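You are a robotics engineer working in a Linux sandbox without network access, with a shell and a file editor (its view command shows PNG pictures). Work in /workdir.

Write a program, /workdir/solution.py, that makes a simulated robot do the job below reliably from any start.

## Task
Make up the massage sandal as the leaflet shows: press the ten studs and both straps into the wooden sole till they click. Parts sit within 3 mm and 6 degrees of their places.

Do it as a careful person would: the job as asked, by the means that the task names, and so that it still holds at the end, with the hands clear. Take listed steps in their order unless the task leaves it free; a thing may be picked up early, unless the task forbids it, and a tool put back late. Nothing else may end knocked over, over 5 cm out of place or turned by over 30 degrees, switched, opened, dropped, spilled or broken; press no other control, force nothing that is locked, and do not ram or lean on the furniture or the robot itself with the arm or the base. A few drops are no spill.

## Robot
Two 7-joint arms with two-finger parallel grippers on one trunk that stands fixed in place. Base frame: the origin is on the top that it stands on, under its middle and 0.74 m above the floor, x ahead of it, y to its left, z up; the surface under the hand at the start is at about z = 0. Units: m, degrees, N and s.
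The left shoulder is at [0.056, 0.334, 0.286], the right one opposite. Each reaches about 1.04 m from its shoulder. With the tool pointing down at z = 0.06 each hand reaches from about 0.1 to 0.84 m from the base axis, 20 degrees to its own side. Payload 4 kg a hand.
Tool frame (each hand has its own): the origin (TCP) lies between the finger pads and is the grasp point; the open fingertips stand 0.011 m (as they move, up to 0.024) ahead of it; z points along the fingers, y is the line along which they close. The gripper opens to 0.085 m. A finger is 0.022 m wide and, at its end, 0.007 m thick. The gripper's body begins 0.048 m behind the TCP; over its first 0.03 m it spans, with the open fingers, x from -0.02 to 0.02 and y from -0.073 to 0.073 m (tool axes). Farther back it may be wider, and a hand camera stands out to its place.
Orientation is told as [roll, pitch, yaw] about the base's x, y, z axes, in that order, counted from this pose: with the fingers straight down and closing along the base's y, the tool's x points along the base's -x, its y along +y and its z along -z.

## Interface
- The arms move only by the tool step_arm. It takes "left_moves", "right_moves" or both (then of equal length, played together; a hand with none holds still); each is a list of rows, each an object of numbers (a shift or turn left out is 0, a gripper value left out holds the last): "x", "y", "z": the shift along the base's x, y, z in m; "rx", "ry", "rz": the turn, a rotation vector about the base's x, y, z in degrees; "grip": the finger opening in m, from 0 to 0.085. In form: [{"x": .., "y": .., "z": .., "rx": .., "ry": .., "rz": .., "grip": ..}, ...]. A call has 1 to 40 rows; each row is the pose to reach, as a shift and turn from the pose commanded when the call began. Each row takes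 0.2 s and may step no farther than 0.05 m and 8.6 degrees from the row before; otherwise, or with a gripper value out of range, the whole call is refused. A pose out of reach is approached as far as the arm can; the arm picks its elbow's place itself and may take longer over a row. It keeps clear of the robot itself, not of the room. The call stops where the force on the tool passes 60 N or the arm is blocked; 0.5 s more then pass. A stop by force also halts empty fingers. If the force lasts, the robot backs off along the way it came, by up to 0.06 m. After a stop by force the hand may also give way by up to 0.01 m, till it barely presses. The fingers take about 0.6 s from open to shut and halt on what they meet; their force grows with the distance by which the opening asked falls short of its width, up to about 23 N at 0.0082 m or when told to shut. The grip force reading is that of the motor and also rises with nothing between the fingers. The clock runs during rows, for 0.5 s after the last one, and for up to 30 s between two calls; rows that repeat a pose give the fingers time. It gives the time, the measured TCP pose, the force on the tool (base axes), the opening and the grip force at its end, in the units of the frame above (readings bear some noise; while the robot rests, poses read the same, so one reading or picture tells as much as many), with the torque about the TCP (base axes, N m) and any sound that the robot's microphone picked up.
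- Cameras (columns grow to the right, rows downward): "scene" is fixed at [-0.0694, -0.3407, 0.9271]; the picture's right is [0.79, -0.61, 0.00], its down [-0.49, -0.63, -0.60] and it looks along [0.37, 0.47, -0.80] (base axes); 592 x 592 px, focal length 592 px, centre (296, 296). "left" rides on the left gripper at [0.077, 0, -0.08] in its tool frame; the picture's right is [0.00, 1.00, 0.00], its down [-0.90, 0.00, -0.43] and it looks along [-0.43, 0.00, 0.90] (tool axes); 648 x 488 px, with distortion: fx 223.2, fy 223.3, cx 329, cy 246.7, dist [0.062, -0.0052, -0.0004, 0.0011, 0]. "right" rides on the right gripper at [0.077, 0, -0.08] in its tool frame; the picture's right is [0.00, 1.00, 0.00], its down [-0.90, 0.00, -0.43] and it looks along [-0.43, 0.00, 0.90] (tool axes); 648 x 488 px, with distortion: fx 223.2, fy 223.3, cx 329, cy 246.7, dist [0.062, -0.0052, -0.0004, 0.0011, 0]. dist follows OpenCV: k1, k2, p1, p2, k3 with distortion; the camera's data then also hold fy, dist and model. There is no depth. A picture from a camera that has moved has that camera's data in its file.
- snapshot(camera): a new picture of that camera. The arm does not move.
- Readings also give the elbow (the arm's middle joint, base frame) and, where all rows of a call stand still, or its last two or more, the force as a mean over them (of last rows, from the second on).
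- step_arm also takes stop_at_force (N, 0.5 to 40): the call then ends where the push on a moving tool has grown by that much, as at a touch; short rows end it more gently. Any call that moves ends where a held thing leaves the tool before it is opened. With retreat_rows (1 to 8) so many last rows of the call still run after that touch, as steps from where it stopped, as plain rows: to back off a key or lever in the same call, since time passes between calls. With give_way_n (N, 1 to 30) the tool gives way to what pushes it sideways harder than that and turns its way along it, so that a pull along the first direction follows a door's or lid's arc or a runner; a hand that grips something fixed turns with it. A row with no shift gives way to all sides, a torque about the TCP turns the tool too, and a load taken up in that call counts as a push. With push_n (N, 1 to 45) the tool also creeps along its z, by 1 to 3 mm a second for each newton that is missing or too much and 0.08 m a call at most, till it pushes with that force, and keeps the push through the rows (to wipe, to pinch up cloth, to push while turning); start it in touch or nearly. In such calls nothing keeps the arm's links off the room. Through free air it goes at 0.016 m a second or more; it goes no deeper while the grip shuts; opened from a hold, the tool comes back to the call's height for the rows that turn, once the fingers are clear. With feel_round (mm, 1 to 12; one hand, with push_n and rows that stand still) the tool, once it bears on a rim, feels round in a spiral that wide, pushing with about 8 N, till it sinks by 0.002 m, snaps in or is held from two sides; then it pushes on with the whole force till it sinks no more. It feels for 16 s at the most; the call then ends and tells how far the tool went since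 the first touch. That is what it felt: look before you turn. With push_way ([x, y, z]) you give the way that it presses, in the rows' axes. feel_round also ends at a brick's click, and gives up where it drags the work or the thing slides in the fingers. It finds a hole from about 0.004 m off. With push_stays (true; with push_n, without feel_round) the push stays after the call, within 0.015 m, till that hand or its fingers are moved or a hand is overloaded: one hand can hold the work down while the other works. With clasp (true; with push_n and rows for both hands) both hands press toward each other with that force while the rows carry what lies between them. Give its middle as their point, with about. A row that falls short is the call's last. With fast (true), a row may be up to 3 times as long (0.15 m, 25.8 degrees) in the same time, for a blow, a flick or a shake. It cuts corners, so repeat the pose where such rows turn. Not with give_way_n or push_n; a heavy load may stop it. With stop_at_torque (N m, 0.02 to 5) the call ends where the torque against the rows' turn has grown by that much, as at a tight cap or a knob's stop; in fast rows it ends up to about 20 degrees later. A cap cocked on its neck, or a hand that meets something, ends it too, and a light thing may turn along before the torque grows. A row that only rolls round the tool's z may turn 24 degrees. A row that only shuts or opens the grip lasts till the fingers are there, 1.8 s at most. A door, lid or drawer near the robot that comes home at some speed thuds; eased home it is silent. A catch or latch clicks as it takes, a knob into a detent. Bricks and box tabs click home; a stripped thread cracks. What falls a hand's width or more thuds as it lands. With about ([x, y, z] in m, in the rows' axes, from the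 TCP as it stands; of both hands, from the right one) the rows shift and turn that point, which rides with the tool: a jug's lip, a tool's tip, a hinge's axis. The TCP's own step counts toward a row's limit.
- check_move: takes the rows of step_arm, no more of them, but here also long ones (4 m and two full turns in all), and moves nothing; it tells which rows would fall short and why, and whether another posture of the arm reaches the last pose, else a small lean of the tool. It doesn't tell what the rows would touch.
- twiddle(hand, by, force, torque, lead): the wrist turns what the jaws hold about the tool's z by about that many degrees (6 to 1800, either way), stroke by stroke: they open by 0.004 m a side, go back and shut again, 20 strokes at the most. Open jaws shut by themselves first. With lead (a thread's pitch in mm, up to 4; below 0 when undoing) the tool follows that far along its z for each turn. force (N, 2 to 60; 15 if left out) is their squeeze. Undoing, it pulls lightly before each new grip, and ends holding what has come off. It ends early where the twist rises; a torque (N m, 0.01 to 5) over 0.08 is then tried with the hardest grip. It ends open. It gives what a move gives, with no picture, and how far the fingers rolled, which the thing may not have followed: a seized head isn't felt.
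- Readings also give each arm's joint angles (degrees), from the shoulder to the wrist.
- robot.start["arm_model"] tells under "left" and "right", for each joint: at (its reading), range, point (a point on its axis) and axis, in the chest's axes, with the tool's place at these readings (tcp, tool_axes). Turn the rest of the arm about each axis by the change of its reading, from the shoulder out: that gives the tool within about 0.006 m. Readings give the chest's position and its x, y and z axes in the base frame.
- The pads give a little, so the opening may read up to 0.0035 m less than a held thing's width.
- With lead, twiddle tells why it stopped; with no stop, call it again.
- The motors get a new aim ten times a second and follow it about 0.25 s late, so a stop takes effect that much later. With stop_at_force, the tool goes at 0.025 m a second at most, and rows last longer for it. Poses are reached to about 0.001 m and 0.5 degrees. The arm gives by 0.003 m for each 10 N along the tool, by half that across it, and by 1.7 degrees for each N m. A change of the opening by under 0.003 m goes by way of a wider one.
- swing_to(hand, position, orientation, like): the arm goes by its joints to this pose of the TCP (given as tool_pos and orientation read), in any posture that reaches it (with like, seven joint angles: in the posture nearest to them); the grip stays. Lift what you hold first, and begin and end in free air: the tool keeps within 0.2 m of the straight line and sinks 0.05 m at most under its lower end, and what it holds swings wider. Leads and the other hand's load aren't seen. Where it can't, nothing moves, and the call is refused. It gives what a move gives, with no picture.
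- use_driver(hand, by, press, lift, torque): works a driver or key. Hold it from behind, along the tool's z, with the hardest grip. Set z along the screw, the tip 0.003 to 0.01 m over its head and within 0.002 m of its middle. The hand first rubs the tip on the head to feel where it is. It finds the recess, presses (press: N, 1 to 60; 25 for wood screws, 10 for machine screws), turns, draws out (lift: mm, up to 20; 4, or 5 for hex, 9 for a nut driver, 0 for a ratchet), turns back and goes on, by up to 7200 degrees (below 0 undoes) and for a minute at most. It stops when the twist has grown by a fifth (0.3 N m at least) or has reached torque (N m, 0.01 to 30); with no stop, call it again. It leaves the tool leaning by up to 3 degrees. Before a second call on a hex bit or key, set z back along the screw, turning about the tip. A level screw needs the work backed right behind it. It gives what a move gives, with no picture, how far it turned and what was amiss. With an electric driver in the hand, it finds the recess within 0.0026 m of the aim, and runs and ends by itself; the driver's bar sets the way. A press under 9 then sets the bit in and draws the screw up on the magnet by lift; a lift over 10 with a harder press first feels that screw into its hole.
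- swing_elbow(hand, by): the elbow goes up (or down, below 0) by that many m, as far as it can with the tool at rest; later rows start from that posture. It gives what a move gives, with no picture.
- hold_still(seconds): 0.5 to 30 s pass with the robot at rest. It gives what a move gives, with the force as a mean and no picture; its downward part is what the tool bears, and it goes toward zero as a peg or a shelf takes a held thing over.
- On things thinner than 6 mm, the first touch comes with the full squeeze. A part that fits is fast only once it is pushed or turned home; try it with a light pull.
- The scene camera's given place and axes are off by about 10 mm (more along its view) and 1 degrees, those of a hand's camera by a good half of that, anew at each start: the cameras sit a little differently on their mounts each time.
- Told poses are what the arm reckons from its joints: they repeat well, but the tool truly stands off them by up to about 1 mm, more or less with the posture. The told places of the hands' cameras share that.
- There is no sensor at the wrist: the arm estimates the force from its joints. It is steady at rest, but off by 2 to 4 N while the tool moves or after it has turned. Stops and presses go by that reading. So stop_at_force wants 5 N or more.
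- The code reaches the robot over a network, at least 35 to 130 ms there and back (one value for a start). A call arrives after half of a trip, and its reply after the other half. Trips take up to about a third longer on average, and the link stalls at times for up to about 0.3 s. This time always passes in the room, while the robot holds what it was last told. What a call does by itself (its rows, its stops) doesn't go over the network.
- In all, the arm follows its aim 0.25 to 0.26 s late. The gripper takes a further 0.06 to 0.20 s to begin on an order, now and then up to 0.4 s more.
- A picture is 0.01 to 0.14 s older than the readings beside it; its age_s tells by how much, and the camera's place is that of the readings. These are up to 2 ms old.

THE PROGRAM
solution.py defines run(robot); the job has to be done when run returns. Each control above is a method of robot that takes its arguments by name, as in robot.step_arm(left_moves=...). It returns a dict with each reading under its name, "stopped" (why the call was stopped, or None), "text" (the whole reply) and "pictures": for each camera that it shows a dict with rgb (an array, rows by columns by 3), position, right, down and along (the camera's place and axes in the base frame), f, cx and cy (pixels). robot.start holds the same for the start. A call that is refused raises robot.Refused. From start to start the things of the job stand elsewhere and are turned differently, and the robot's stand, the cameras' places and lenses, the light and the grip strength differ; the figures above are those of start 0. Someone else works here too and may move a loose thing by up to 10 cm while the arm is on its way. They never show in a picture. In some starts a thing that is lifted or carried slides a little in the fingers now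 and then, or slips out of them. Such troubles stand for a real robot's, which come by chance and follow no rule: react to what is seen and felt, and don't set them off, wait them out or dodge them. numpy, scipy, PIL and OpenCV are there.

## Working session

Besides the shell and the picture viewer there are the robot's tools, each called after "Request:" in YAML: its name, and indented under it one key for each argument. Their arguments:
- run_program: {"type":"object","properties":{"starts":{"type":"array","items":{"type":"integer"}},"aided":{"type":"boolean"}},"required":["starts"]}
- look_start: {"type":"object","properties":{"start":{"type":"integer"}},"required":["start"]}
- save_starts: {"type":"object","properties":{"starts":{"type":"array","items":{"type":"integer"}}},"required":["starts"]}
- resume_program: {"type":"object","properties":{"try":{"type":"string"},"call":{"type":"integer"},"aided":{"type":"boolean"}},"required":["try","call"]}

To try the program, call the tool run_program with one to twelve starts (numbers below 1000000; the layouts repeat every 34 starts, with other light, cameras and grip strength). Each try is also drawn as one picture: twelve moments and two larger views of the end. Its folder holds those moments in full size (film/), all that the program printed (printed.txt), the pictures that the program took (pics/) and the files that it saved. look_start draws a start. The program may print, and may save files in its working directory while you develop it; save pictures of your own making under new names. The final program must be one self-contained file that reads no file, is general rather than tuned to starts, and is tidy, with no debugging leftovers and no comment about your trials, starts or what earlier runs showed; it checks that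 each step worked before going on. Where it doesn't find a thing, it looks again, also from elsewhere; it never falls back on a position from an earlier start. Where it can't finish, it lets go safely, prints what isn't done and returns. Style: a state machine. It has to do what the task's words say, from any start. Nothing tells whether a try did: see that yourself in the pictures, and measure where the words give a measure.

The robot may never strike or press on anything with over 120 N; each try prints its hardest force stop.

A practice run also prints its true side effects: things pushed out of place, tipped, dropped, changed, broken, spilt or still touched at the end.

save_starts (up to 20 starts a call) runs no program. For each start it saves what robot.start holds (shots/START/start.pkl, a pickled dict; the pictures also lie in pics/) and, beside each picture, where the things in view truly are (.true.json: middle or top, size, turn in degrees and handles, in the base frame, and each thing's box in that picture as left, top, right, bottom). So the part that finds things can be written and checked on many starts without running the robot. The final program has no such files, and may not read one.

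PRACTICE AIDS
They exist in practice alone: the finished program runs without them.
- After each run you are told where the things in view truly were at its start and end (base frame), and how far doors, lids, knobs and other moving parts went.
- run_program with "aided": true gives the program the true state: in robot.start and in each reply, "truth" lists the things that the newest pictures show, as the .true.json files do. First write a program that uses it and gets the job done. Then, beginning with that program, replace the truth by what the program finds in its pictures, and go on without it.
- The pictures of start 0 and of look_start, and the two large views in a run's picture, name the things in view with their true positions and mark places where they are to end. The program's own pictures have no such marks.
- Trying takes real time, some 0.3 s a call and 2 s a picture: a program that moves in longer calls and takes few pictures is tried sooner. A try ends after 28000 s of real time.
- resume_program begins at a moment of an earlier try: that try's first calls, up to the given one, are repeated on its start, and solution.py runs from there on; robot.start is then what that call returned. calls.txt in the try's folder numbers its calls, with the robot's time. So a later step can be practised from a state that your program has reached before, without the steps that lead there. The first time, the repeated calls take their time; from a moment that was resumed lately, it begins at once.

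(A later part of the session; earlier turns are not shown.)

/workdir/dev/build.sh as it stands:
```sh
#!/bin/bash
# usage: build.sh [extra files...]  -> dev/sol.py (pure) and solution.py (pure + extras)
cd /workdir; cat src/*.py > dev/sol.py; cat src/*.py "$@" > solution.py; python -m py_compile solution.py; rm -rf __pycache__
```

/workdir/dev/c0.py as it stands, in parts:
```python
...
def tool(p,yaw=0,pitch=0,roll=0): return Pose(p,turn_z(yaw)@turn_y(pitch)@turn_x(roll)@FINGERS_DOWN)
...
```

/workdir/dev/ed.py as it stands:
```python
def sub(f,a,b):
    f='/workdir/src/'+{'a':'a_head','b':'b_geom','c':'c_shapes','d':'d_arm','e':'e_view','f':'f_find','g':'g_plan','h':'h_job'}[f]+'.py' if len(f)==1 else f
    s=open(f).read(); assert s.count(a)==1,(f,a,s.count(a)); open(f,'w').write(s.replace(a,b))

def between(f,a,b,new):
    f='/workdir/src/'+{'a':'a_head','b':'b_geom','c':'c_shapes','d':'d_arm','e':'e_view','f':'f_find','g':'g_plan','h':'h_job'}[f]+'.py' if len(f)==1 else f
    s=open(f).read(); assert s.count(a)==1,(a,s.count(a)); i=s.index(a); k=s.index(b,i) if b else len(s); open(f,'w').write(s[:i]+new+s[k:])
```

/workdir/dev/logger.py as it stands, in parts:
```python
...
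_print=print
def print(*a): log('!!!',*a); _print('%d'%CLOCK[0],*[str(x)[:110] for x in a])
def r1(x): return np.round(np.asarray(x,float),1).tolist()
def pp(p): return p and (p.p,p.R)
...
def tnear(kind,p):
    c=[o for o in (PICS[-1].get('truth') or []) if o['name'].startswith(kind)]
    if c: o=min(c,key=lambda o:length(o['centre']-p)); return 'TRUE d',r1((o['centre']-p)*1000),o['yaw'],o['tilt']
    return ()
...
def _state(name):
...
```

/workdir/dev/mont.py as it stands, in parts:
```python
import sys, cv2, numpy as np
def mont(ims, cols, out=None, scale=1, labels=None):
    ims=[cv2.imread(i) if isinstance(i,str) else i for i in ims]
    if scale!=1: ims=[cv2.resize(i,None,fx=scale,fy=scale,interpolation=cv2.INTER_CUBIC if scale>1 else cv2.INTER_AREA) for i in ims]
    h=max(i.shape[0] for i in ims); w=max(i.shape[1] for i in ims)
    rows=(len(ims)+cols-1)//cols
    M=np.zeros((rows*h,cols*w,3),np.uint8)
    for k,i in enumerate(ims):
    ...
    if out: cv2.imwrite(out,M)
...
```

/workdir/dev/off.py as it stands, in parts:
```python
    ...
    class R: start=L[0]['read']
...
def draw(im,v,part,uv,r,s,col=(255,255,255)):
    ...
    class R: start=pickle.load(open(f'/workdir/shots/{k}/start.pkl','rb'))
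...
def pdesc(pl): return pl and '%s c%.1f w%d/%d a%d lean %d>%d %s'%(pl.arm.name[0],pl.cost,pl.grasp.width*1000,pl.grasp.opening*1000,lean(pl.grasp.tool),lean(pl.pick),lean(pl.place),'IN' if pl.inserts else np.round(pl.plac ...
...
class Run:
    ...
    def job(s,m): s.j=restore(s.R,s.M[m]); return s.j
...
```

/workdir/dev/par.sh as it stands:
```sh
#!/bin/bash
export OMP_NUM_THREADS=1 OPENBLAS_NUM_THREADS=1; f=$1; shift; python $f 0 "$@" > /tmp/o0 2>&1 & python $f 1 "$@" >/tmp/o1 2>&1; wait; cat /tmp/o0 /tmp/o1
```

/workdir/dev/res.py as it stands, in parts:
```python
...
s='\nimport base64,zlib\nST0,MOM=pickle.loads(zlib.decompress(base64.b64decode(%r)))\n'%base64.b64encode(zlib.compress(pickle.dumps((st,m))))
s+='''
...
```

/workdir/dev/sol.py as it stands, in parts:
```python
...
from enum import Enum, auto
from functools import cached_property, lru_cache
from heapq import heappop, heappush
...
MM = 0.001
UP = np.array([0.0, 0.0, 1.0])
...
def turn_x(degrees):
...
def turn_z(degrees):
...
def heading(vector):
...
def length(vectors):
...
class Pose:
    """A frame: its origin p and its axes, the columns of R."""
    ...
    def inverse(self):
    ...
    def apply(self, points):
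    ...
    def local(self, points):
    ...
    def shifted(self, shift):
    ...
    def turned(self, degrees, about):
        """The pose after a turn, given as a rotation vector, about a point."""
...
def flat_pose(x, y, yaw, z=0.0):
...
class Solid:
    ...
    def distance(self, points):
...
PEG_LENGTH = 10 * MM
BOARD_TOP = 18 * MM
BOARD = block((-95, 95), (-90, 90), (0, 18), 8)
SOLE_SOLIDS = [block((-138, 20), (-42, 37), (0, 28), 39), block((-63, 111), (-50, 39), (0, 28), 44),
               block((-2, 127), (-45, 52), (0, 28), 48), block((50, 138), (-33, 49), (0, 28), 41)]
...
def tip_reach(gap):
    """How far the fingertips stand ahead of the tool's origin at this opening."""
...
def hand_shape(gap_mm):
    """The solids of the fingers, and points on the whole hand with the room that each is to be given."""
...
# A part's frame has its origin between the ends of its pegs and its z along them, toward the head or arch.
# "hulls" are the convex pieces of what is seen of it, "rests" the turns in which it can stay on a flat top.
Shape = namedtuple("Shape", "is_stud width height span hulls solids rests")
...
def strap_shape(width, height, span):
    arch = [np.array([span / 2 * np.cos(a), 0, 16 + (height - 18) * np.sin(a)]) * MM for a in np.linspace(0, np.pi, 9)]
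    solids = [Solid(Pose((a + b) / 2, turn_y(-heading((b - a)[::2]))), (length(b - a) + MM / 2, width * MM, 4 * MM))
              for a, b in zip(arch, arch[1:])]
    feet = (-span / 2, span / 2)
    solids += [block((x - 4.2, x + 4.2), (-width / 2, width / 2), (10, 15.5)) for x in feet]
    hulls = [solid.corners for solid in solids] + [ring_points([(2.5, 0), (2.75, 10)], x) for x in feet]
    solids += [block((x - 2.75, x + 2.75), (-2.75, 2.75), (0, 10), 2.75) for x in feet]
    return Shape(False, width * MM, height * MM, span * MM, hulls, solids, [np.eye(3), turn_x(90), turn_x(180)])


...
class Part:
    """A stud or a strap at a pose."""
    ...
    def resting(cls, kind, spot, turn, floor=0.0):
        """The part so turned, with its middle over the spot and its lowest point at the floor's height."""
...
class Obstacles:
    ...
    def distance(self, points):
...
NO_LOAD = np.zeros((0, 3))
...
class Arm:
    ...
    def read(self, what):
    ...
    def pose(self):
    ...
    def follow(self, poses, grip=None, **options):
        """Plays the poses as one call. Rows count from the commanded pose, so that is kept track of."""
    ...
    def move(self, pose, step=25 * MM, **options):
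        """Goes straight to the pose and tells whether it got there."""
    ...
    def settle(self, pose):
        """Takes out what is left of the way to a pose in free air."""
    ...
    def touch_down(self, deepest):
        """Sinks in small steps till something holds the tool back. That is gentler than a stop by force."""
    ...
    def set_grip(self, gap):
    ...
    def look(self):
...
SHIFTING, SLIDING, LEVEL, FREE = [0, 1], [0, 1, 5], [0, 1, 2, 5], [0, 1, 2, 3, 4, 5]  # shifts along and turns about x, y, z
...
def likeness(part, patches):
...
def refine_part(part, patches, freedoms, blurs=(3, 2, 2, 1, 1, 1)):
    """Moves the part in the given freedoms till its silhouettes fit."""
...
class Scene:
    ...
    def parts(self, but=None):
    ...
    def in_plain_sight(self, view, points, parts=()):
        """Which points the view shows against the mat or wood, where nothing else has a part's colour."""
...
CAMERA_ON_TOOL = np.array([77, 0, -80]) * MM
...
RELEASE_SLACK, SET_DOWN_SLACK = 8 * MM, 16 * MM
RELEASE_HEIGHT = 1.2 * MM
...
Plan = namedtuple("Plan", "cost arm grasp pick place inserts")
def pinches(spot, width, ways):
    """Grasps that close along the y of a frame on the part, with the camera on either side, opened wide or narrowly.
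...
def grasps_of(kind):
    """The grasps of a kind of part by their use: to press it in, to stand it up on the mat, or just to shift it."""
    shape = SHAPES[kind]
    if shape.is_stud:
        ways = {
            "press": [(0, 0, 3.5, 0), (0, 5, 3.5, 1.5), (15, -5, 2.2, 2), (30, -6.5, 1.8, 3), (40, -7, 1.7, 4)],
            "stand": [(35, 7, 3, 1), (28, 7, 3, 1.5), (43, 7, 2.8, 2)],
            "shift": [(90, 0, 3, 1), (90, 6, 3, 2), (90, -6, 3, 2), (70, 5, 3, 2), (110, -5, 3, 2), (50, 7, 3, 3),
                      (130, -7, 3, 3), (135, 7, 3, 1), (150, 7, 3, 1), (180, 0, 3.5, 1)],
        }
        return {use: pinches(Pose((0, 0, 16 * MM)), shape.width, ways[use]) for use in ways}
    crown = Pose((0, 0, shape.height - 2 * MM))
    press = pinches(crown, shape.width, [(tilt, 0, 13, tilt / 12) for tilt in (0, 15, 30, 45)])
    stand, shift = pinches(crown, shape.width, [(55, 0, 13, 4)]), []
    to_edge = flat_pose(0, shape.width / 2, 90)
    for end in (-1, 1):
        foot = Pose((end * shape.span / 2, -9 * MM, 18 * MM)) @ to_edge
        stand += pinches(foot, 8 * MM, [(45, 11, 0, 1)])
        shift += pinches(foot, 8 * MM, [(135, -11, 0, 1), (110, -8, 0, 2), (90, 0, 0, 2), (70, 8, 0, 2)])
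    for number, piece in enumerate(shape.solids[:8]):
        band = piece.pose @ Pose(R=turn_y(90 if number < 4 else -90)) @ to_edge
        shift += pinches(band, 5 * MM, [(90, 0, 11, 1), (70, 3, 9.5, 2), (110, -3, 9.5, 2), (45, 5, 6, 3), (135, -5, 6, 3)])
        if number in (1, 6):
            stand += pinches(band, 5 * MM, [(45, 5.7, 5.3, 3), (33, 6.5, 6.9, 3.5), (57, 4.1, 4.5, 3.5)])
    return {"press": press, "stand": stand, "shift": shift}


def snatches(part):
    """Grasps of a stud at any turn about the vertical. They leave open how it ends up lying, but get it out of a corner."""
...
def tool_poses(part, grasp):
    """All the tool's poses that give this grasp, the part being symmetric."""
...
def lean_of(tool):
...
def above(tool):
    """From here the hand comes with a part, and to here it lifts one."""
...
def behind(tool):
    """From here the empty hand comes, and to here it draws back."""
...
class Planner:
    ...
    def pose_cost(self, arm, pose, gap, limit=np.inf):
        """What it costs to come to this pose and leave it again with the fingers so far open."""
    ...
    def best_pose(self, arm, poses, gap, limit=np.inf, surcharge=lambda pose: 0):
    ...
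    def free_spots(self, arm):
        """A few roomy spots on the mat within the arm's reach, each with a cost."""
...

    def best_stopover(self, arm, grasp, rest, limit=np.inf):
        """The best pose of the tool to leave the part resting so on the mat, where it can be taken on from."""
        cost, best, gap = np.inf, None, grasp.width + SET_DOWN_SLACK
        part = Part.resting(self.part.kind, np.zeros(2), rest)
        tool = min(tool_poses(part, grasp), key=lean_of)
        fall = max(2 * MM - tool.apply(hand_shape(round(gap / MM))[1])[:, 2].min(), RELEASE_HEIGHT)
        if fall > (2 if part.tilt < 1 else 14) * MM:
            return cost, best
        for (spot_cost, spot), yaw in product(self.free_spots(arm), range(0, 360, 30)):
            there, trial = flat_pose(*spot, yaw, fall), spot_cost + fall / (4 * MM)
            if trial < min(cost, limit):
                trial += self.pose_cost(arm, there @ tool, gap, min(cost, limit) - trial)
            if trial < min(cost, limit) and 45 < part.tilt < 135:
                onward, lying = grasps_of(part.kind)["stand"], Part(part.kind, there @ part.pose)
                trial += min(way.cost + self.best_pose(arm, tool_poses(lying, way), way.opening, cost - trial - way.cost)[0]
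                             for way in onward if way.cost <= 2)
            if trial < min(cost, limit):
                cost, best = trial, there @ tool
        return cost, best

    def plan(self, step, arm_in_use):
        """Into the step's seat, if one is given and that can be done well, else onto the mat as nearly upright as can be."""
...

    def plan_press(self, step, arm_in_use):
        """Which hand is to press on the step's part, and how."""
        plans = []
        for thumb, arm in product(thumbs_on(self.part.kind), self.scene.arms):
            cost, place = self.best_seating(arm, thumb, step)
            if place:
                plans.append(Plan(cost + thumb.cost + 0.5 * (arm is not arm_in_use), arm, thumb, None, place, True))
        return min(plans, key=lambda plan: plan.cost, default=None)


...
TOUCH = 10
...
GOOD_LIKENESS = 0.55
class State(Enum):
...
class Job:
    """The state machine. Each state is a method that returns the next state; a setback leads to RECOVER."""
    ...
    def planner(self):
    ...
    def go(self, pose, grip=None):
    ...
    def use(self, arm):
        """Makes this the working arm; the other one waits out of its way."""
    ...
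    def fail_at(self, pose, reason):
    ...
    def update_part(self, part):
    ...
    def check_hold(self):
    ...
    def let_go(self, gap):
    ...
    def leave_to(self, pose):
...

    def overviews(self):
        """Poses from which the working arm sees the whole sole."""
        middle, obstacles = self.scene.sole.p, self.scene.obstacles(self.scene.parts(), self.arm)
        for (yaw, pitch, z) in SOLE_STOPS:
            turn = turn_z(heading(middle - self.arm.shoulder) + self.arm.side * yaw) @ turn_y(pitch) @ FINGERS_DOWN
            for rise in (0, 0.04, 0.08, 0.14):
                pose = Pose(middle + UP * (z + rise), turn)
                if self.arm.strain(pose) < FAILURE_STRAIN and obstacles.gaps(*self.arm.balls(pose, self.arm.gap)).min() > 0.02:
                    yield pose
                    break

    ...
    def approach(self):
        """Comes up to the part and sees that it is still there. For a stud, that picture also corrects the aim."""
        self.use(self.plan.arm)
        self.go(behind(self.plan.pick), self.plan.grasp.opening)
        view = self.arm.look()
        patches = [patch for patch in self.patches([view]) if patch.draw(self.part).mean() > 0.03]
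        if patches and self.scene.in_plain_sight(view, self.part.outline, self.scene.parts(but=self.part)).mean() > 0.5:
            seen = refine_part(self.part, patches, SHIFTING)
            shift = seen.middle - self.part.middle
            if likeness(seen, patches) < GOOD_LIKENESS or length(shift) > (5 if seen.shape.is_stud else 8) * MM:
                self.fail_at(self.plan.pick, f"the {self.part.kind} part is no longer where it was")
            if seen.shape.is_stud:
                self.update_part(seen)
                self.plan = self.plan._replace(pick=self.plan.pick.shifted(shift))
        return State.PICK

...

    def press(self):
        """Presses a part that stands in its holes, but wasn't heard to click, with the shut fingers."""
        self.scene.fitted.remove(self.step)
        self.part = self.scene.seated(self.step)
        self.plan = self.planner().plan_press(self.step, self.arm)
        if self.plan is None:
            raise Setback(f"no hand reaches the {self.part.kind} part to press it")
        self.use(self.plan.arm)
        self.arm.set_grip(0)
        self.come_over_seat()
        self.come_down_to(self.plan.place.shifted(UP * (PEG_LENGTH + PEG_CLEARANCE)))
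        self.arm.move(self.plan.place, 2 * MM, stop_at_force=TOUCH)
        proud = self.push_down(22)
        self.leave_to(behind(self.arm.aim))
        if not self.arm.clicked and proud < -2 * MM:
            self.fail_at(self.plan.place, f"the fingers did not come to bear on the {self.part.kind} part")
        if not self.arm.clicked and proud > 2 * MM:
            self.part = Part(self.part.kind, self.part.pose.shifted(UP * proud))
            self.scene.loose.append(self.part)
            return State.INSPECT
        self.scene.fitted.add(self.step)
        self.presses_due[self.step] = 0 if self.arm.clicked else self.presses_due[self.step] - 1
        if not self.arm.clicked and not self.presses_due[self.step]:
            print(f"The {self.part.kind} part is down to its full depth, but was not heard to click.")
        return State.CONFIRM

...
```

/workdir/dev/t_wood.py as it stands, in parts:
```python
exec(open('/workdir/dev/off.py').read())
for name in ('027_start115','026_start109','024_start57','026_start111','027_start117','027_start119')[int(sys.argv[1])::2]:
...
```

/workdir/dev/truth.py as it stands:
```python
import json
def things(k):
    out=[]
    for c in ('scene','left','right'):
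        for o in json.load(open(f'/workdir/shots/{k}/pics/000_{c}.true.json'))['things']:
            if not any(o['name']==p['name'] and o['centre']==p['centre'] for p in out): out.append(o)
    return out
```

```bash
cd /workdir && cat > /tmp/x1.py <<'E'

def peek(j,tag):
    a=j.arm; r=j.robot._r.snapshot(camera='scene'); T=[o for o in r.get('truth',[]) if o['name'].startswith(j.part.kind)]
    if not T: r=j.robot._r.snapshot(camera=a.name); T=[o for o in r.get('truth',[]) if o['name'].startswith(j.part.kind)]
    h=Part(j.part.kind,a.pose@j.plan.grasp.tool.inverse())
    if T: o=T[0]; _print(tag,'d',r1((np.array(o['centre'])-h.middle)@h.pose.R*1000),'tilt',o['tilt'],'foot',o['foot_top_z'][0],end=' | '); return o
def set_down(self):
    arm, place = self.arm, self.plan.place
    self.go(above(place))
    self.check_hold(); z=0.0
    _print('\nw%d a%d'%(self.plan.grasp.width*1000,lean_of(self.plan.grasp.tool)))
    arm.move(place.shifted(UP * 4 * MM), stop_at_force=TOUCH)
    for h in (1.5,1.5,2.5,2.5,4,4):
        goal=place.shifted(UP*(h*MM-RELEASE_HEIGHT)); arm.move(goal); arm.settle(goal); peek(self,'h%.1f held'%h)
        arm.set_grip(arm.gap + SET_DOWN_SLACK); arm.follow([arm.aim]*3); o=peek(self,'open'); _print()
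        if not o or o['tilt']>3: break
        goal=place.shifted(-UP*RELEASE_HEIGHT); arm.move(goal); arm.settle(goal); arm.set_grip(0)
    else:
        arm.move(place.shifted(UP*0.012).turned((place@self.plan.grasp.tool.inverse()).R[:,0]*20*np.sign(np.cross(UP,place.R[:,2])@(place@self.plan.grasp.tool.inverse()).R[:,0]),place.p)); arm.set_grip(0.025)
    self.holding, self.arm.load = False, NO_LOAD
    self.update_part(Part(self.part.kind, arm.pose @ self.plan.grasp.tool.inverse()))
    self.leave_to(behind(arm.aim))
    return State.CHOOSE
Job.set_down=set_down; _state('set_down')
E
python dev/res.py 027_start120 190 /tmp/x1.py 330
```

```text
approach call 738
```

Request:
resume_program:
  try: "027_start120"
  call: 738
  aided: true

```text
start 120: the program ran to its end; ended at 1906 s after 167 calls; force stops 0; side effects: none; picture: runs/029_start120/film.png
truly, at the start (base frame, m): wooden sole middle [0.324, 0.196, 0.014], turned -90.0 degrees; red massage stud middle [0.469, -0.158, 0.012], turned 7.0 degrees; blue massage stud middle [0.23, 0.363, 0.02], turned 112.0 degrees; blue massage stud middle [0.192, -0.148, 0.012], turned 151.0 degrees; yellow massage stud middle [0.238, 0.093, 0.014], turned -131.0 degrees; yellow massage stud middle [0.445, -0.054, 0.014], turned 78.0 degrees; red massage stud middle [0.197, 0.52, 0.012], turned 142.0 degrees; red massage stud middle [0.235, 0.259, 0.012], turned 18.0 degrees; blue massage stud middle [0.407, 0.249, 0.012], turned -152.0 degrees; yellow massage stud middle [0.206, 0.014, 0.014], turned 129.0 degrees; blue massage stud middle [0.196, 0.472, 0.012], turned 53.0 degrees; brown instep strap middle [0.331, 0.64, 0.035], turned 126.0 degrees; black toe strap middle [0.463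, -0.219, 0.028], turned 88.0 degrees; sandal parts board middle [0.323, -0.095, 0.009], turned -90.0 degrees; sandal parts board middle [0.323, 0.455, 0.009], turned -90.0 degrees; sandal leaflet middle [0.589, 0.082, 0.133], turned -92.0 degrees
truly, at the end (base frame, m): wooden sole middle [0.322, 0.198, 0.014], turned -90.0 degrees; red massage stud middle [0.342, 0.16, 0.03], turned -32.0 degrees; blue massage stud middle [0.304, 0.27, 0.03], turned 114.0 degrees; blue massage stud middle [0.338, 0.27, 0.03], turned -139.0 degrees; yellow massage stud middle [0.317, 0.238, 0.032], turned 125.0 degrees; yellow massage stud middle [0.341, 0.091, 0.032], turned -68.0 degrees; red massage stud middle [0.3, 0.16, 0.03], turned 88.0 degrees; red massage stud middle [0.321, 0.304, 0.03], turned -39.0 degrees; blue massage stud middle [0.322, 0.129, 0.03], turned -54.0 degrees; yellow massage stud middle [0.317, 0.198, 0.032], turned -152.0 degrees; brown instep strap middle [0.536, 0.455, 0.018], turned 94.0 degrees; black toe strap middle [0.322, 0.129, 0.046], turned -90.0 degrees; sandal parts board middle [0.323, 0.455, 0.009], turned -90.0 degrees; sandal leaflet middle [0.589, 0.082, 0.133], turned -92.0 degrees

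w8 a45
h1.5 held d [-0.4, -0.5, -0.0] tilt 0 foot 0.002 | open d [0.3, -39.1, -19.0] tilt 90 foot 0.0 | 
1626 APPROACH: the left arm did not get through: it fell short

w5 a60
h1.5 held d [-1.6, 0.1, -0.7] tilt 1 foot 0.0 | open d [-1.2, 1.4, -1.6] tilt 0 foot 0.0 | 
h1.5 held d [-2.6, 1.7, -0.2] tilt 1 foot 0.0 | open d [-1.6, 2.3, -1.2] tilt 0 foot 0.0 | 
h2.5 held d [-1.8, 2.2, -0.5] tilt 1 foot 0.001 | open d [-1.0, 2.6, -2.4] tilt 0 foot 0.0 | 
h2.5 held d [-2.1, 3.3, -0.3] tilt 1 foot 0.001 | open d [-2.1, 3.2, -2.2] tilt 0 foot 0.0 | 
h4.0 held d [-2.0, 3.1, -0.7] tilt 1 foot 0.002 | open d [0.4, -37.1, -20.4] tilt 90 foot 0.0 | 

w5 a60
h1.5 held d [1.4, -0.1, -0.9] tilt 2 foot 0.0 | open d [1.3, -0.2, -1.0] tilt 0 foot 0.0 | 
h1.5 held d [1.8, 0.6, 0.4] tilt 0 foot 0.001 | open d [2.3, -36.7, -18.6] tilt 90 foot 0.0 | 

w5 a90
h1.5 held d [-1.0, 0.7, -0.9] tilt 90 foot 0.001 | open d [-0.0, -1.3, -0.9] tilt 90 foot 0.0 | 
DEV CUTOFF
1905 Not done: these parts are not pressed in: brown.
rss 231 MB cpu 39
```

```bash
cd /workdir && python - <<'E'
exec(open('/workdir/dev/ed.py').read())
sub('g','''        foot = Pose((end * shape.span / 2, -9 * MM, 18 * MM)) @ to_edge
        stand += pinches(foot, 8 * MM, [(45, 11, 0, 1)])
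''','''        foot = Pose((end * shape.span / 2, -9 * MM, 18 * MM)) @ to_edge
        stand += pinches(foot, 8 * MM, [(45, 11, 0, 1)])
''')
exec(open('/workdir/dev/off.py').read())
for k in ('black','brown'):
  for g in grasps_of(k)['stand'][2:14:2]:
    t=tip_reach(g.width); print(k,g.cost,'corners',r1(g.tool.apply([[-0.011,0,t],[0.011,0,t]])*1000),'z',g.tool.R[:,2],'cam',r1(g.tool.apply(CAMERA_ON_TOOL)*1000))
E
```

```text
black 4 corners [[-17.0, -0.0, 54.6], [-4.3, 0.0, 36.5]] z [-0.82  0.   -0.57] cam [118.3, 0.0, 41.8]
black 1 corners [[-42.8, 19.6, 2.4], [-42.8, 4.0, 18.0]] z [-0.   -0.71 -0.71] cam [-42.8, 30.8, 138.1]
black 1 corners [[-42.8, 4.0, 18.0], [-42.8, 19.6, 2.4]] z [-0.   -0.71 -0.71] cam [-42.8, 139.7, 29.2]
black 1 corners [[42.8, 19.6, 2.4], [42.8, 4.0, 18.0]] z [-0.   -0.71 -0.71] cam [42.8, 30.8, 138.1]
black 1 corners [[42.8, 4.0, 18.0], [42.8, 19.6, 2.4]] z [-0.   -0.71 -0.71] cam [42.8, 139.7, 29.2]
black 3 corners [[44.4, 21.1, 23.9], [34.9, 5.5, 36.2]] z [ 0.43 -0.71 -0.56] cam [-38.6, 32.3, 131.2]
brown 4 corners [[-17.0, -0.0, 70.1], [-4.3, 0.0, 52.0]] z [-0.82  0.   -0.57] cam [117.7, 0.0, 56.9]
brown 1 corners [[-36.0, 24.6, 2.4], [-36.0, 9.0, 18.0]] z [-0.   -0.71 -0.71] cam [-36.0, 35.8, 138.1]
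brown 1 corners [[-36.0, 9.0, 18.0], [-36.0, 24.6, 2.4]] z [-0.   -0.71 -0.71] cam [-36.0, 144.7, 29.2]
brown 1 corners [[36.0, 24.6, 2.4], [36.0, 9.0, 18.0]] z [-0.   -0.71 -0.71] cam [36.0, 35.8, 138.1]
brown 1 corners [[36.0, 9.0, 18.0], [36.0, 24.6, 2.4]] z [-0.   -0.71 -0.71] cam [36.0, 144.7, 29.2]
brown 3 corners [[35.8, 26.1, 30.5], [29.4, 10.5, 44.6]] z [ 0.29 -0.71 -0.64] cam [-20.7, 37.3, 153.8]
```

```bash
cd /workdir && cat > /tmp/x1.py <<'E'

def peek(j,tag):
    a=j.arm; TAG[0]=tag; v=a.look(); T=[o for o in PICS[-1]['truth'] if o['name'].startswith(j.part.kind)]
    if not T: r=j.robot._r.snapshot(camera='scene'); T=[o for o in r.get('truth',[]) if o['name'].startswith(j.part.kind)]; PICS[-1]['truth']=T; PICS.append(dict(PICS[-1],tag='scene'))
    h=Part(j.part.kind,a.pose@j.plan.grasp.tool.inverse()); PICS[v.index]['held']=(h.kind,pp(h.pose))
    if T: o=T[0]; _print(tag,'y%.0f t%d f%d'%(((np.array(o['centre'])-h.middle)@h.pose.R*1000)[1],o['tilt'],round(o['foot_top_z'][0]*1000)),end=' | '); return o
def set_down(self):
    arm, place = self.arm, self.plan.place
    self.go(above(place))
    self.check_hold(); up=Part(self.part.kind,place@self.plan.grasp.tool.inverse())
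    P=(lambda t:peek(self,t)) if up.tilt<5 else lambda t:None
    _print('\nw%d a%d %s'%(self.plan.grasp.width*1000,lean_of(self.plan.grasp.tool),'up' if place.R[2,0]>0 else 'dn'),end=': ')
    if arm.move(place.shifted(UP * 3 * MM), stop_at_force=TOUCH):
        P('near'); arm.touch_down(9 * MM)
    P('touch'); arm.follow([arm.pose]); P('eased')
    self.let_go(arm.gap + SET_DOWN_SLACK); arm.follow([arm.aim]*3); o=P('open')
    if o and o['tilt']<3:
        arm.set_grip(0); arm.move(place.shifted(UP*0.006).turned(up.pose.R[:,0]*15*np.sign(np.cross(UP,place.R[:,2])@up.pose.R[:,0]),up.pose.p)); arm.set_grip(0.025); arm.follow([arm.aim]*3); o=P('laid')
    self.update_part(Part(self.part.kind, arm.pose @ self.plan.grasp.tool.inverse()))
    self.leave_to(behind(arm.aim)); self.inspections=0
    return State.CHOOSE
Job.set_down=set_down; _state('set_down')
E
python dev/res.py 027_start120 190 /tmp/x1.py 800
```

```text
approach call 738
```

Request:
resume_program:
  try: "027_start120"
  call: 738
  aided: true

```text
start 120: the program ran to its end; ended at 2374 s after 438 calls; force stops 0; side effects: none; picture: runs/030_start120/film.png
truly, at the start (base frame, m): wooden sole middle [0.324, 0.196, 0.014], turned -90.0 degrees; red massage stud middle [0.469, -0.158, 0.012], turned 7.0 degrees; blue massage stud middle [0.23, 0.363, 0.02], turned 112.0 degrees; blue massage stud middle [0.192, -0.148, 0.012], turned 151.0 degrees; yellow massage stud middle [0.238, 0.093, 0.014], turned -131.0 degrees; yellow massage stud middle [0.445, -0.054, 0.014], turned 78.0 degrees; red massage stud middle [0.197, 0.52, 0.012], turned 142.0 degrees; red massage stud middle [0.235, 0.259, 0.012], turned 18.0 degrees; blue massage stud middle [0.407,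 0.249, 0.012], turned -152.0 degrees; yellow massage stud middle [0.206, 0.014, 0.014], turned 129.0 degrees; blue massage stud middle [0.196, 0.472, 0.012], turned 53.0 degrees; brown instep strap middle [0.331, 0.64, 0.035], turned 126.0 degrees; black toe strap middle [0.463, -0.219, 0.028], turned 88.0 degrees; sandal parts board middle [0.323, -0.095, 0.009], turned -90.0 degrees; sandal parts board middle [0.323, 0.455, 0.009], turned -90.0 degrees; sandal leaflet middle [0.589, 0.082, 0.133], turned -92.0 degrees
truly, at the end (base frame, m): wooden sole middle [0.322, 0.198, 0.014], turned -90.0 degrees; red massage stud middle [0.342, 0.16, 0.03], turned -32.0 degrees; blue massage stud middle [0.304, 0.27, 0.03], turned 114.0 degrees; blue massage stud middle [0.338, 0.27, 0.03], turned -139.0 degrees; yellow massage stud middle [0.317, 0.238, 0.032], turned 125.0 degrees; yellow massage stud middle [0.341, 0.091, 0.032], turned -68.0 degrees; red massage stud middle [0.3, 0.16, 0.03], turned 88.0 degrees; red massage stud middle [0.321, 0.304, 0.03], turned -39.0 degrees; blue massage stud middle [0.322, 0.129, 0.03], turned -54.0 degrees; yellow massage stud middle [0.317, 0.198, 0.032], turned -152.0 degrees; brown instep strap middle [0.59, 0.519, 0.018], turned 104.0 degrees; black toe strap middle [0.322, 0.129, 0.046], turned -90.0 degrees; sandal parts board middle [0.323, 0.455, 0.009], turned -90.0 degrees; sandal leaflet middle [0.589, 0.082, 0.133], turned -92.0 degrees

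w8 a45 up: near y-4 t4 f-1 | touch y-3 t3 f0 | eased y-2 t3 f0 | open y8 t22 f-6 | 1635 APPROACH: the left arm did not get through: it fell short

w8 a45 up: near y0 t0 f2 | touch y6 t14 f-4 | eased y6 t14 f-4 | open y11 t26 f-7 | 
w8 a45 dn: near y0 t0 f4 | touch y1 t2 f-1 | eased y1 t2 f-1 | open y12 t21 f-6 | 
w8 a45 up: near y0 t0 f2 | touch y0 t0 f0 | eased y0 t0 f0 | open y-40 t90 f0 | 
w5 a60 dn: near y2 t1 f4 | touch y1 t0 f0 | eased y1 t0 f0 | open y1 t0 f0 | laid y-26 t90 f0 | 
w5 a60 dn: near y0 t1 f3 | touch y0 t1 f0 | eased y0 t1 f0 | open y-39 t90 f0 | 
w8 a45 dn: near y1 t1 f4 | touch y1 t2 f-1 | eased y1 t2 f0 | open y12 t22 f-6 | 2059 INSPECT: the brown part is not where it was seen

w8 a45 up: near y-1 t0 f3 | touch y1 t3 f-1 | eased y1 t3 f-1 | open y11 t21 f-6 | 
w8 a45 up: near y-0 t0 f2 | touch y4 t13 f-4 | eased y5 t13 f-4 | open y10 t27 f-7 | 2273 SET_DOWN: the left arm did not get through: stopped in row 19 (left hand): the held thing left the tool; the c
DEV CUTOFF
2373 Not done: these parts are not pressed in: brown.
rss 238 MB cpu 93
```

```bash
cd /workdir && cat > /tmp/a.py <<'E'
exec(open('/workdir/dev/off.py').read())
E=[]
for d in sorted(glob.glob('runs/02[12467]_*')):
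    R=Run(d[5:]); sc=R.job(4).scene; n=int(d.split('start')[1])%34
    if len(sc.boards)!=2: print(d,len(sc.boards))
    for o in things(n):
        if 'board' in o['name']:
            T=flat_pose(*o['centre'][:2],o['yaw']); b=min(sc.boards,key=lambda b:length(b.pose.p-T.p))
            P=T.local(b.pose.apply([[0.095,0,0],[-0.095,0,0],[0,0.09,0],[0,-0.09,0]]))
            e=(np.abs(P[:,:2])-np.array(o['size'][:2])/2).max(1)*1000; E.append(np.r_[e,(heading(b.pose.R[:,0])-o['yaw']+45)%90-45])
            if np.abs(e).max()>3: print(d,e,o['centre'],o['size'],o['yaw'],heading(b.pose.R[:,0]))
E=np.array(E); print(len(E),np.percentile(np.abs(E),[50,90,100],axis=0))
E
python /tmp/a.py
```

```text
90 [[0.52 0.52 0.63 0.63 0.2 ]
 [1.13 1.13 1.24 1.24 0.39]
 [1.85 1.85 2.52 2.52 0.67]]
```

```bash
cd /workdir && python - <<'E'
exec(open('/workdir/dev/ed.py').read())
sub('a','from functools import cached_property, lru_cache','from functools import cached_property, lru_cache, partial')
sub('c','BOARD_TOP = 18 * MM\n','BOARD_TOP = 18 * MM\nPROPPED_TILT = 17\n')
sub('c','''    return Shape(False, width * MM, height * MM, span * MM, hulls, solids, [np.eye(3), turn_x(90), turn_x(180)])''',
'''    rests = [turn_x(tilt) for tilt in (0, PROPPED_TILT, 90, 180)]
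    return Shape(False, width * MM, height * MM, span * MM, hulls, solids, rests)''')
sub('c','the turns in which it can stay on a flat top.','the turns in which it comes to rest.')
between('g','    def best_stopover(self','    def plan_press','''    def onward_cost(self, arm, part, use, limit):
        """What it will cost to take the part up again for this use."""
        return min(grasp.cost + self.best_pose(arm, tool_poses(part, grasp), grasp.opening, limit - grasp.cost)[0]
                   for grasp in grasps_of(part.kind)[use] if grasp.cost <= 2)

    def best_stopover(self, arm, grasp, rest, limit=np.inf):
        """The best pose of the tool to leave the part resting so on the mat, where it can be taken on from."""
        cost, best, gap = np.inf, None, grasp.width + SET_DOWN_SLACK
        part = Part.resting(self.part.kind, np.zeros(2), rest)
        tool = min(tool_poses(part, grasp), key=lean_of)
        fall = max(2 * MM - tool.apply(hand_shape(round(gap / MM))[1])[:, 2].min(), RELEASE_HEIGHT)
        if fall > (2 if part.tilt < 1 else 14) * MM:
            return cost, best
        for (spot_cost, spot), yaw in product(self.free_spots(arm), range(0, 360, 30)):
            there, trial = flat_pose(*spot, yaw, fall), spot_cost + fall / (4 * MM)
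            if trial < min(cost, limit):
                trial += self.pose_cost(arm, there @ tool, gap, min(cost, limit) - trial)
            if trial < min(cost, limit) and 45 < part.tilt < 135:
                trial += self.onward_cost(arm, Part(part.kind, there @ part.pose), "stand", cost - trial)
            if trial < min(cost, limit):
                cost, best = trial, there @ tool
        return cost, best

    @cached_property
    def proppings(self):
        """The strap leaning on the edges of the boards, wherever there is room for it."""
        turn, found = turn_x(-PROPPED_TILT), []
        free = Part.resting(self.part.kind, np.zeros(2), turn)
        from_edge = (self.part.shape.width / 2 - free.pose.local(UP * BOARD_TOP)[1]) / turn[1, 1]
        obstacles = self.scene.obstacles(self.scene.parts(but=self.part))
        for board, quarter, along in product(self.scene.boards, range(4), (0, -30 * MM, 30 * MM)):
            side = Pose(board.pose.p * [1, 1, 0], board.pose.R @ turn_z(90 * quarter))
            foot = Pose((along, -board.half[1 - quarter % 2] - from_edge, 2 * RELEASE_HEIGHT))
            part = Part(free.kind, side @ foot @ free.pose)
            if obstacles.distance(part.outline - side.R[:, 1] * 35 * MM).min() > 32 * MM:
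                found.append(part)
        return found

    def best_propping(self, arm, grasp, limit=np.inf):
        """The best pose of the tool to lean a strap on a board. Held by one side, it seldom stays upright by itself."""
        cost, best = np.inf, None
        for part in self.proppings:
            tool = min(tool_poses(part, grasp), key=lean_of)
            trial = 2 + length(part.middle - self.part.middle) + length(part.middle - self.scene.sole.p)
            trial += self.pose_cost(arm, tool, grasp.width + SET_DOWN_SLACK, min(cost, limit) - trial)
            if trial < min(cost, limit):
                trial += self.onward_cost(arm, part, "press", cost - trial)
            if trial < min(cost, limit):
                cost, best = trial, tool
        return cost, best

    def plan(self, step, arm_in_use):
        """Into the step's seat, if one is given and that can be done well, else onto the mat as nearly upright as can be."""
        grasps, rests, is_stud = grasps_of(self.part.kind), self.part.shape.rests, self.part.shape.is_stud
        now = min(rests, key=lambda rest: abs(rest[2, 2] - self.part.pose.R[2, 2]))
        upright, lying, as_it_is = (partial(self.best_stopover, rest=rest) for rest in (rests[0], rests[-2], now))
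        seated = partial(self.best_seating, step=step)
        stages = [(0, seated, [] if step is None else grasps["press"]), (7, upright, grasps["press"]),
                  (7, self.best_propping, [] if is_stud else grasps["stand"] + grasps["shift"]),
                  (7 if is_stud else 18, upright, grasps["stand"]), (22, lying, grasps["shift"]),
                  (40, as_it_is, grasps["shift"]), (40, as_it_is, snatches(self.part) if is_stud else [])]
        best = Plan(np.inf, *[None] * 5)
        for stage_cost, best_place, choices in stages:
            picks = []
            for grasp, arm in product(choices, self.scene.arms):
                cost = stage_cost + grasp.cost + 0.5 * (arm is not arm_in_use)
                if cost < best.cost:
                    pick_cost, pick = self.best_pose(arm, tool_poses(self.part, grasp), grasp.opening, best.cost - cost)
                    picks.append((cost + pick_cost, arm, grasp, pick))
            for cost, arm, grasp, pick in sorted(picks, key=lambda option: option[0]):
                if cost + (0 if best_place is seated else 2.5) >= best.cost:
                    break
                place_cost, place = best_place(arm, grasp, limit=best.cost - cost)
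                if place:
                    best = Plan(cost + place_cost, arm, grasp, pick, place, best_place is seated)
        return best if best.arm else None

''')
sub('h','''    def overviews(self):''','''    def glance(self):
        """The part as one picture from here places it. If it is hidden, as it was known; if it is gone, None."""
        view = self.arm.look()
        patches = [patch for patch in self.patches([view]) if patch.draw(self.part).mean() > 0.03]
        if not patches or self.scene.in_plain_sight(view, self.part.outline, self.scene.parts(but=self.part)).mean() < 0.5:
            return self.part
        seen = refine_part(self.part, patches, SHIFTING)
        return seen if likeness(seen, patches) > GOOD_LIKENESS else None

    def overviews(self):''')
between('h','''        view = self.arm.look()
        patches = [patch for patch in self.patches([view]) if patch.draw(self.part).mean() > 0.03]
        if patches and''','        return State.PICK','''        seen = self.glance()
        if seen is None or length(seen.middle - self.part.middle) > (5 if seen.shape.is_stud else 8) * MM:
            self.fail_at(self.plan.pick, f"the {self.part.kind} part is no longer where it was")
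        if seen.shape.is_stud:
            self.plan = self.plan._replace(pick=self.plan.pick.shifted(seen.middle - self.part.middle))
            self.update_part(seen)
''')
between('h','    def set_down(self):','    def press(self):','''    def set_down(self):
        """A part is set on the mat by touch, but a strap to be propped is let go just above it, lest it turn in the fingers."""
        arm, place, to_part = self.arm, self.plan.place, self.plan.grasp.tool.inverse()
        propped = abs(Part(self.part.kind, place @ to_part).tilt - PROPPED_TILT) < 1
        self.go(above(place))
        self.check_hold()
        if propped:
            arm.move(place, stop_at_force=TOUCH)
        elif arm.move(place.shifted(UP * 3 * MM), stop_at_force=TOUCH):
            arm.touch_down(9 * MM)
        arm.follow([arm.pose])
        self.let_go(arm.gap + SET_DOWN_SLACK)
        self.update_part(Part(self.part.kind, arm.pose @ to_part))
        self.leave_to(behind(arm.aim))
        if propped and self.glance() is None:
            self.fail_at(place, f"the {self.part.kind} part did not stay leaning on the board")
        return State.SURVEY if self.unsure else State.CHOOSE

''')
E
grep -n "rests" src/*.py | cut -c1-150
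cat > /tmp/a.py <<'E'
exec(open('/workdir/dev/off.py').read())
for d in sorted(glob.glob('runs/02[0-7]_*'))[int(sys.argv[1])::2]:
    R=Run(d[5:]); n=0
    for i,m in enumerate(R.M[:-3]):
        if m['state']=='make_plan' and m['step']>=10 and R.M[i+1]['state']=='approach' and n<3:
            o=R.job(i+1).plan
            if o.inserts: continue
            n+=1; j=R.job(i); t=time.time(); pl=j.planner(); p=pl.plan(j.step,j.arm)
            print(d[5:],i,j.part.kind,'t%.0f'%j.part.tilt,r1(j.part.middle[:2]*100),'old t%.0f'%Part(j.part.kind,o.place@o.grasp.tool.inverse()).tilt,'| new t%.0f'%Part(j.part.kind,p.place@p.grasp.tool.inverse()).tilt,pdesc(p),len(pl.proppings),'%.1fs'%(time.time()-t),flush=True)
E
dev/par.sh /tmp/a.py
```

```text
src/c_shapes.py:44:# "hulls" are the convex pieces of what is seen of it, "rests" the turns in which it comes to rest.
src/c_shapes.py:45:Shape = namedtuple("Shape", "is_stud width height span hulls solids rests")
src/c_shapes.py:67:    rests = [turn_x(tilt) for tilt in (0, PROPPED_TILT, 90, 180)]
src/c_shapes.py:68:    return Shape(False, width * MM, height * MM, span * MM, hulls, solids, rests)
src/f_find.py:181:    for rest in shape.rests:
src/g_plan.py:240:        grasps, rests, is_stud = grasps_of(self.part.kind), self.part.shape.rests, self.part.shape.is_stud
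src/g_plan.py:241:        now = min(rests, key=lambda rest: abs(rest[2, 2] - self.part.pose.R[2, 2]))
src/g_plan.py:242:        upright, lying, as_it_is = (partial(self.best_stopover, rest=rest) for rest in (rests[0], rests[-2], now))
src/h_job.py:409:            places = (self.planner().best_stopover(arm, self.plan.grasp, rest)[1] for rest in self.part.shape.rests)
020_start10 97 black t0 [17.5, -24.7] old t0 | new t17 l c17.4 w8/21 a45 lean 45>28 [0.35 0.54] 11 0.6s
020_start31 135 brown t90 [47.5, 55.9] old t0 | new t17 l c13.7 w5/18 a72 lean 20>55 [0.38 0.56] 12 0.6s
021_start50 94 brown t90 [17.4, 51.1] old t0 | new t17 l c13.9 w8/21 a45 lean 45>28 [0.39 0.6 ] 11 0.4s
021_start52 106 black t0 [46.3, -21.8] old t0 | new t0 r c27.3 w5/18 a48 lean 48>48 [0.15 0.13] 9 1.0s
024_start58 98 black t90 [23.1, -17.4] old t90 | new t17 l c16.2 w5/18 a87 lean 20>71 [0.2  0.48] 10 0.9s
024_start58 104 black t90 [53.5, 49.7] old t0 | new t17 l c13.7 w8/21 a45 lean 45>28 [0.31 0.59] 10 0.6s
024_start58 110 black t90 [55.1, 54.4] old t0 | new t17 l c14.3 w5/18 a74 lean 20>58 [0.32 0.59] 10 0.6s
026_start102 86 black t90 [44.1, -20.2] old t0 | new t17 l c15.6 w5/18 a74 lean 20>58 [0.32 0.53] 8 1.1s
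026_start104 103 brown t167 [24.1, 30.2] old t90 | new t90 l c30.1 w8/21 a135 lean 47>45 [0.49 0.61] 12 2.5s
026_start104 109 brown t90 [52.3, 58.4] old t0 | new t17 l c13.3 w8/21 a45 lean 45>28 [0.32 0.6 ] 12 0.7s
026_start106 86 black t0 [13.5, -23.5] old t0 | new t17 l c16.2 w8/21 a45 lean 45>28 [ 0.4  -0.16] 12 0.5s
026_start106 100 brown t0 [14.0, 36.1] old t0 | new t17 l c15.7 w5/18 a50 lean 50>35 [0.33 0.54] 11 0.6s
026_start112 86 black t0 [17.6, -24.8] old t0 | new t17 l c17.5 w8/21 a45 lean 45>28 [0.35 0.54] 10 0.4s
027_start118 115 brown t90 [17.4, 51.2] old t0 | new t17 l c13.9 w8/21 a45 lean 45>28 [0.39 0.6 ] 11 0.4s
027_start118 121 brown t90 [55.0, 53.5] old t90 | new t90 l c26.3 w5/18 a90 lean 0>0 [0.51 0.57] 11 3.1s
027_start118 127 brown t90 [54.3, 57.7] old t0 | new t17 l c13.1 w8/21 a45 lean 45>28 [0.32 0.6 ] 11 0.6s
027_start120 100 black t0 [46.4, -22.0] old t0 | new t0 r c27.2 w5/18 a48 lean 48>48 [0.15 0.13] 9 1.0s
027_start120 122 brown t90 [35.1, 61.0] old t0 | new t17 l c13.3 w8/21 a45 lean 45>28 [0.39 0.6 ] 12 0.6s
027_start120 139 brown t90 [56.2, 47.4] old t90 | new t17 l c13.9 w5/18 a76 lean 20>60 [0.37 0.59] 12 0.6s
020_start4 86 black t0 [13.5, -23.6] old t0 | new t17 l c16.3 w8/21 a45 lean 45>28 [ 0.4  -0.16] 12 0.7s
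020_start4 92 black t90 [50.1, 49.8] old t0 | new t17 l c14.7 w5/18 a74 lean 20>58 [0.27 0.53] 12 0.8s
020_start4 106 brown t0 [14.0, 36.2] old t0 | new t17 l c15.7 w5/18 a50 lean 50>35 [0.33 0.54] 11 0.6s
021_start47 94 brown t0 [15.6, 31.3] old t0 | new t17 l c15.4 w5/18 a40 lean 40>27 [0.38 0.59] 14 0.7s
022_start43 103 brown t162 [26.3, 33.5] old t90 | new t90 l c29.9 w8/21 a135 lean 47>45 [0.5  0.57] 11 1.7s
022_start43 109 brown t90 [53.1, 59.9] old t0 | new t17 l c13.2 w8/21 a45 lean 45>28 [0.41 0.6 ] 11 0.5s
022_start43 118 brown t90 [54.3, 43.6] old t0 | new t17 l c20.4 w5/11 a50 lean 45>35 [0.4  0.59] 11 0.5s
022_start53 89 black t0 [37.3, -21.9] old t0 | new t17 l c18.8 w5/18 a48 lean 48>37 [0.2  0.46] 9 0.4s
022_start53 95 black t90 [56.8, 56.8] old t0 | new t17 l c14.6 w5/18 a80 lean 20>64 [0.37 0.58] 9 0.7s
022_start53 101 black t90 [58.3, 57.4] old t90 | new t17 l c14.7 w5/18 a80 lean 20>64 [0.37 0.58] 9 0.6s
022_start85 86 black t90 [33.6, -22.4] old t90 | new t17 l c20.8 w5/18 a87 lean 20>71 [0.36 0.58] 14 0.8s
022_start85 94 black t90 [33.6, -22.4] old t90 | new t17 l c19.7 w5/18 a87 lean 20>71 [0.36 0.58] 14 0.9s
022_start85 100 black t90 [53.6, 52.1] old t0 | new t17 l c13.1 w8/21 a45 lean 45>28 [0.31 0.59] 14 0.7s
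024_start61 102 brown t90 [44.7, 57.3] old t0 | new t17 l c14.3 w5/18 a76 lean 20>60 [0.2  0.49] 11 0.6s
027_start115 94 brown t0 [15.5, 31.3] old t0 | new t17 l c15.3 w5/18 a40 lean 40>27 [ 0.47 -0.11] 15 0.7s
027_start115 100 brown t90 [57.2, -7.6] old t0 | new t17 l c16.1 w5/18 a85 lean 20>69 [0.36 0.59] 15 1.3s
027_start115 106 brown t90 [56.8, -9.7] old t90 | new t17 l c16.1 w5/18 a85 lean 20>69 [0.36 0.59] 15 1.3s
027_start119 86 black t90 [33.6, -22.5] old t90 | new t17 l c18.9 w5/18 a87 lean 20>71 [0.36 0.58] 14 0.9s
027_start119 92 black t90 [52.8, 59.6] old t0 | new t17 l c13.4 w8/21 a45 lean 45>28 [0.31 0.59] 14 0.8s
```

```bash
cd /workdir && python - <<'E'
exec(open('/workdir/dev/ed.py').read())
sub('c','''    rests = [turn_x(tilt) for tilt in (0, PROPPED_TILT, 90, 180)]
    return Shape(False, width * MM, height * MM, span * MM, hulls, solids, rests)''','''    return Shape(False, width * MM, height * MM, span * MM, hulls, solids, [np.eye(3), turn_x(90), turn_x(180)])''')
sub('c','the turns in which it comes to rest.','the turns in which it can stay on a flat top.')
sub('f','    for rest in shape.rests:','    for rest in shape.rests + ([] if shape.is_stud else [turn_x(PROPPED_TILT)]):')
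E
cat > /tmp/x1.py <<'E'

def peek(j,tag):
    a=j.arm; r=j.robot._r.snapshot(camera='scene'); T=[o for o in r.get('truth',[]) if o['name'].startswith(j.part.kind)]; PICS.append(dict(PICS[-1],tag='scene'))
    h=Part(j.part.kind,j.plan.place@j.plan.grasp.tool.inverse())
    if T: o=T[0]; _print(tag,'y%.0f t%d'%(((np.array(o['centre'])-h.middle)@h.pose.R*1000)[1],o['tilt']),end=' | '); return o
_lg=Job.let_go
def let_go(s,gap):
    if TAG[0]=='set_down':
        _print('\nw%d a%d %s %s'%(s.plan.grasp.width*1000,lean_of(s.plan.grasp.tool),'up' if s.plan.place.R[2,0]>0 else 'dn',r1(s.plan.place.p[:2]*100)),end=': '); peek(s,'held'); _lg(s,gap); peek(s,'open')
    else: _lg(s,gap)
Job.let_go=let_go
_mp=Job.make_plan
def make_plan(s):
    if s.part.tilt<60: _print('seen t%.0f'%s.part.tilt,*tnear(s.part.kind,s.part.middle),end=' | ')
    return _mp(s)
Job.make_plan=make_plan
RNG=np.random.default_rng(1)
def carry(s):
    """instead of inserting: report how it sits in the fingers, and lay it on the mat again"""
    a=s.arm; h=Part(s.part.kind,a.pose@s.plan.grasp.tool.inverse()); a.look(); T=tnear(h.kind,h.middle)
    if T: _print('crown-held',r1(np.array(T[1])@h.pose.R),'t%d/%.0f'%(T[3],h.tilt),end='')
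    pl=s.planner(); spots=pl.free_spots(a)
    for _ in range(200):
        p=Part.resting(h.kind,spots[RNG.integers(min(4,len(spots)))][1],turn_z(RNG.uniform(0,360))@turn_x(20),0.002); t=p.pose@s.plan.grasp.tool
        if pl.pose_cost(a,t,0.06)<3: break
    s.go(above(t)); a.move(t); _lg(s,0.07); s.leave_to(above(a.aim)); s.inspections=0
    s.update_part(Part.resting(h.kind,p.pose.apply([0,-0.036,0]),p.pose.R@turn_x(70))); return State.CHOOSE
Job.carry=carry
E
python dev/res.py 027_start120 189 /tmp/x1.py 750
```

```text
make_plan call 738
```

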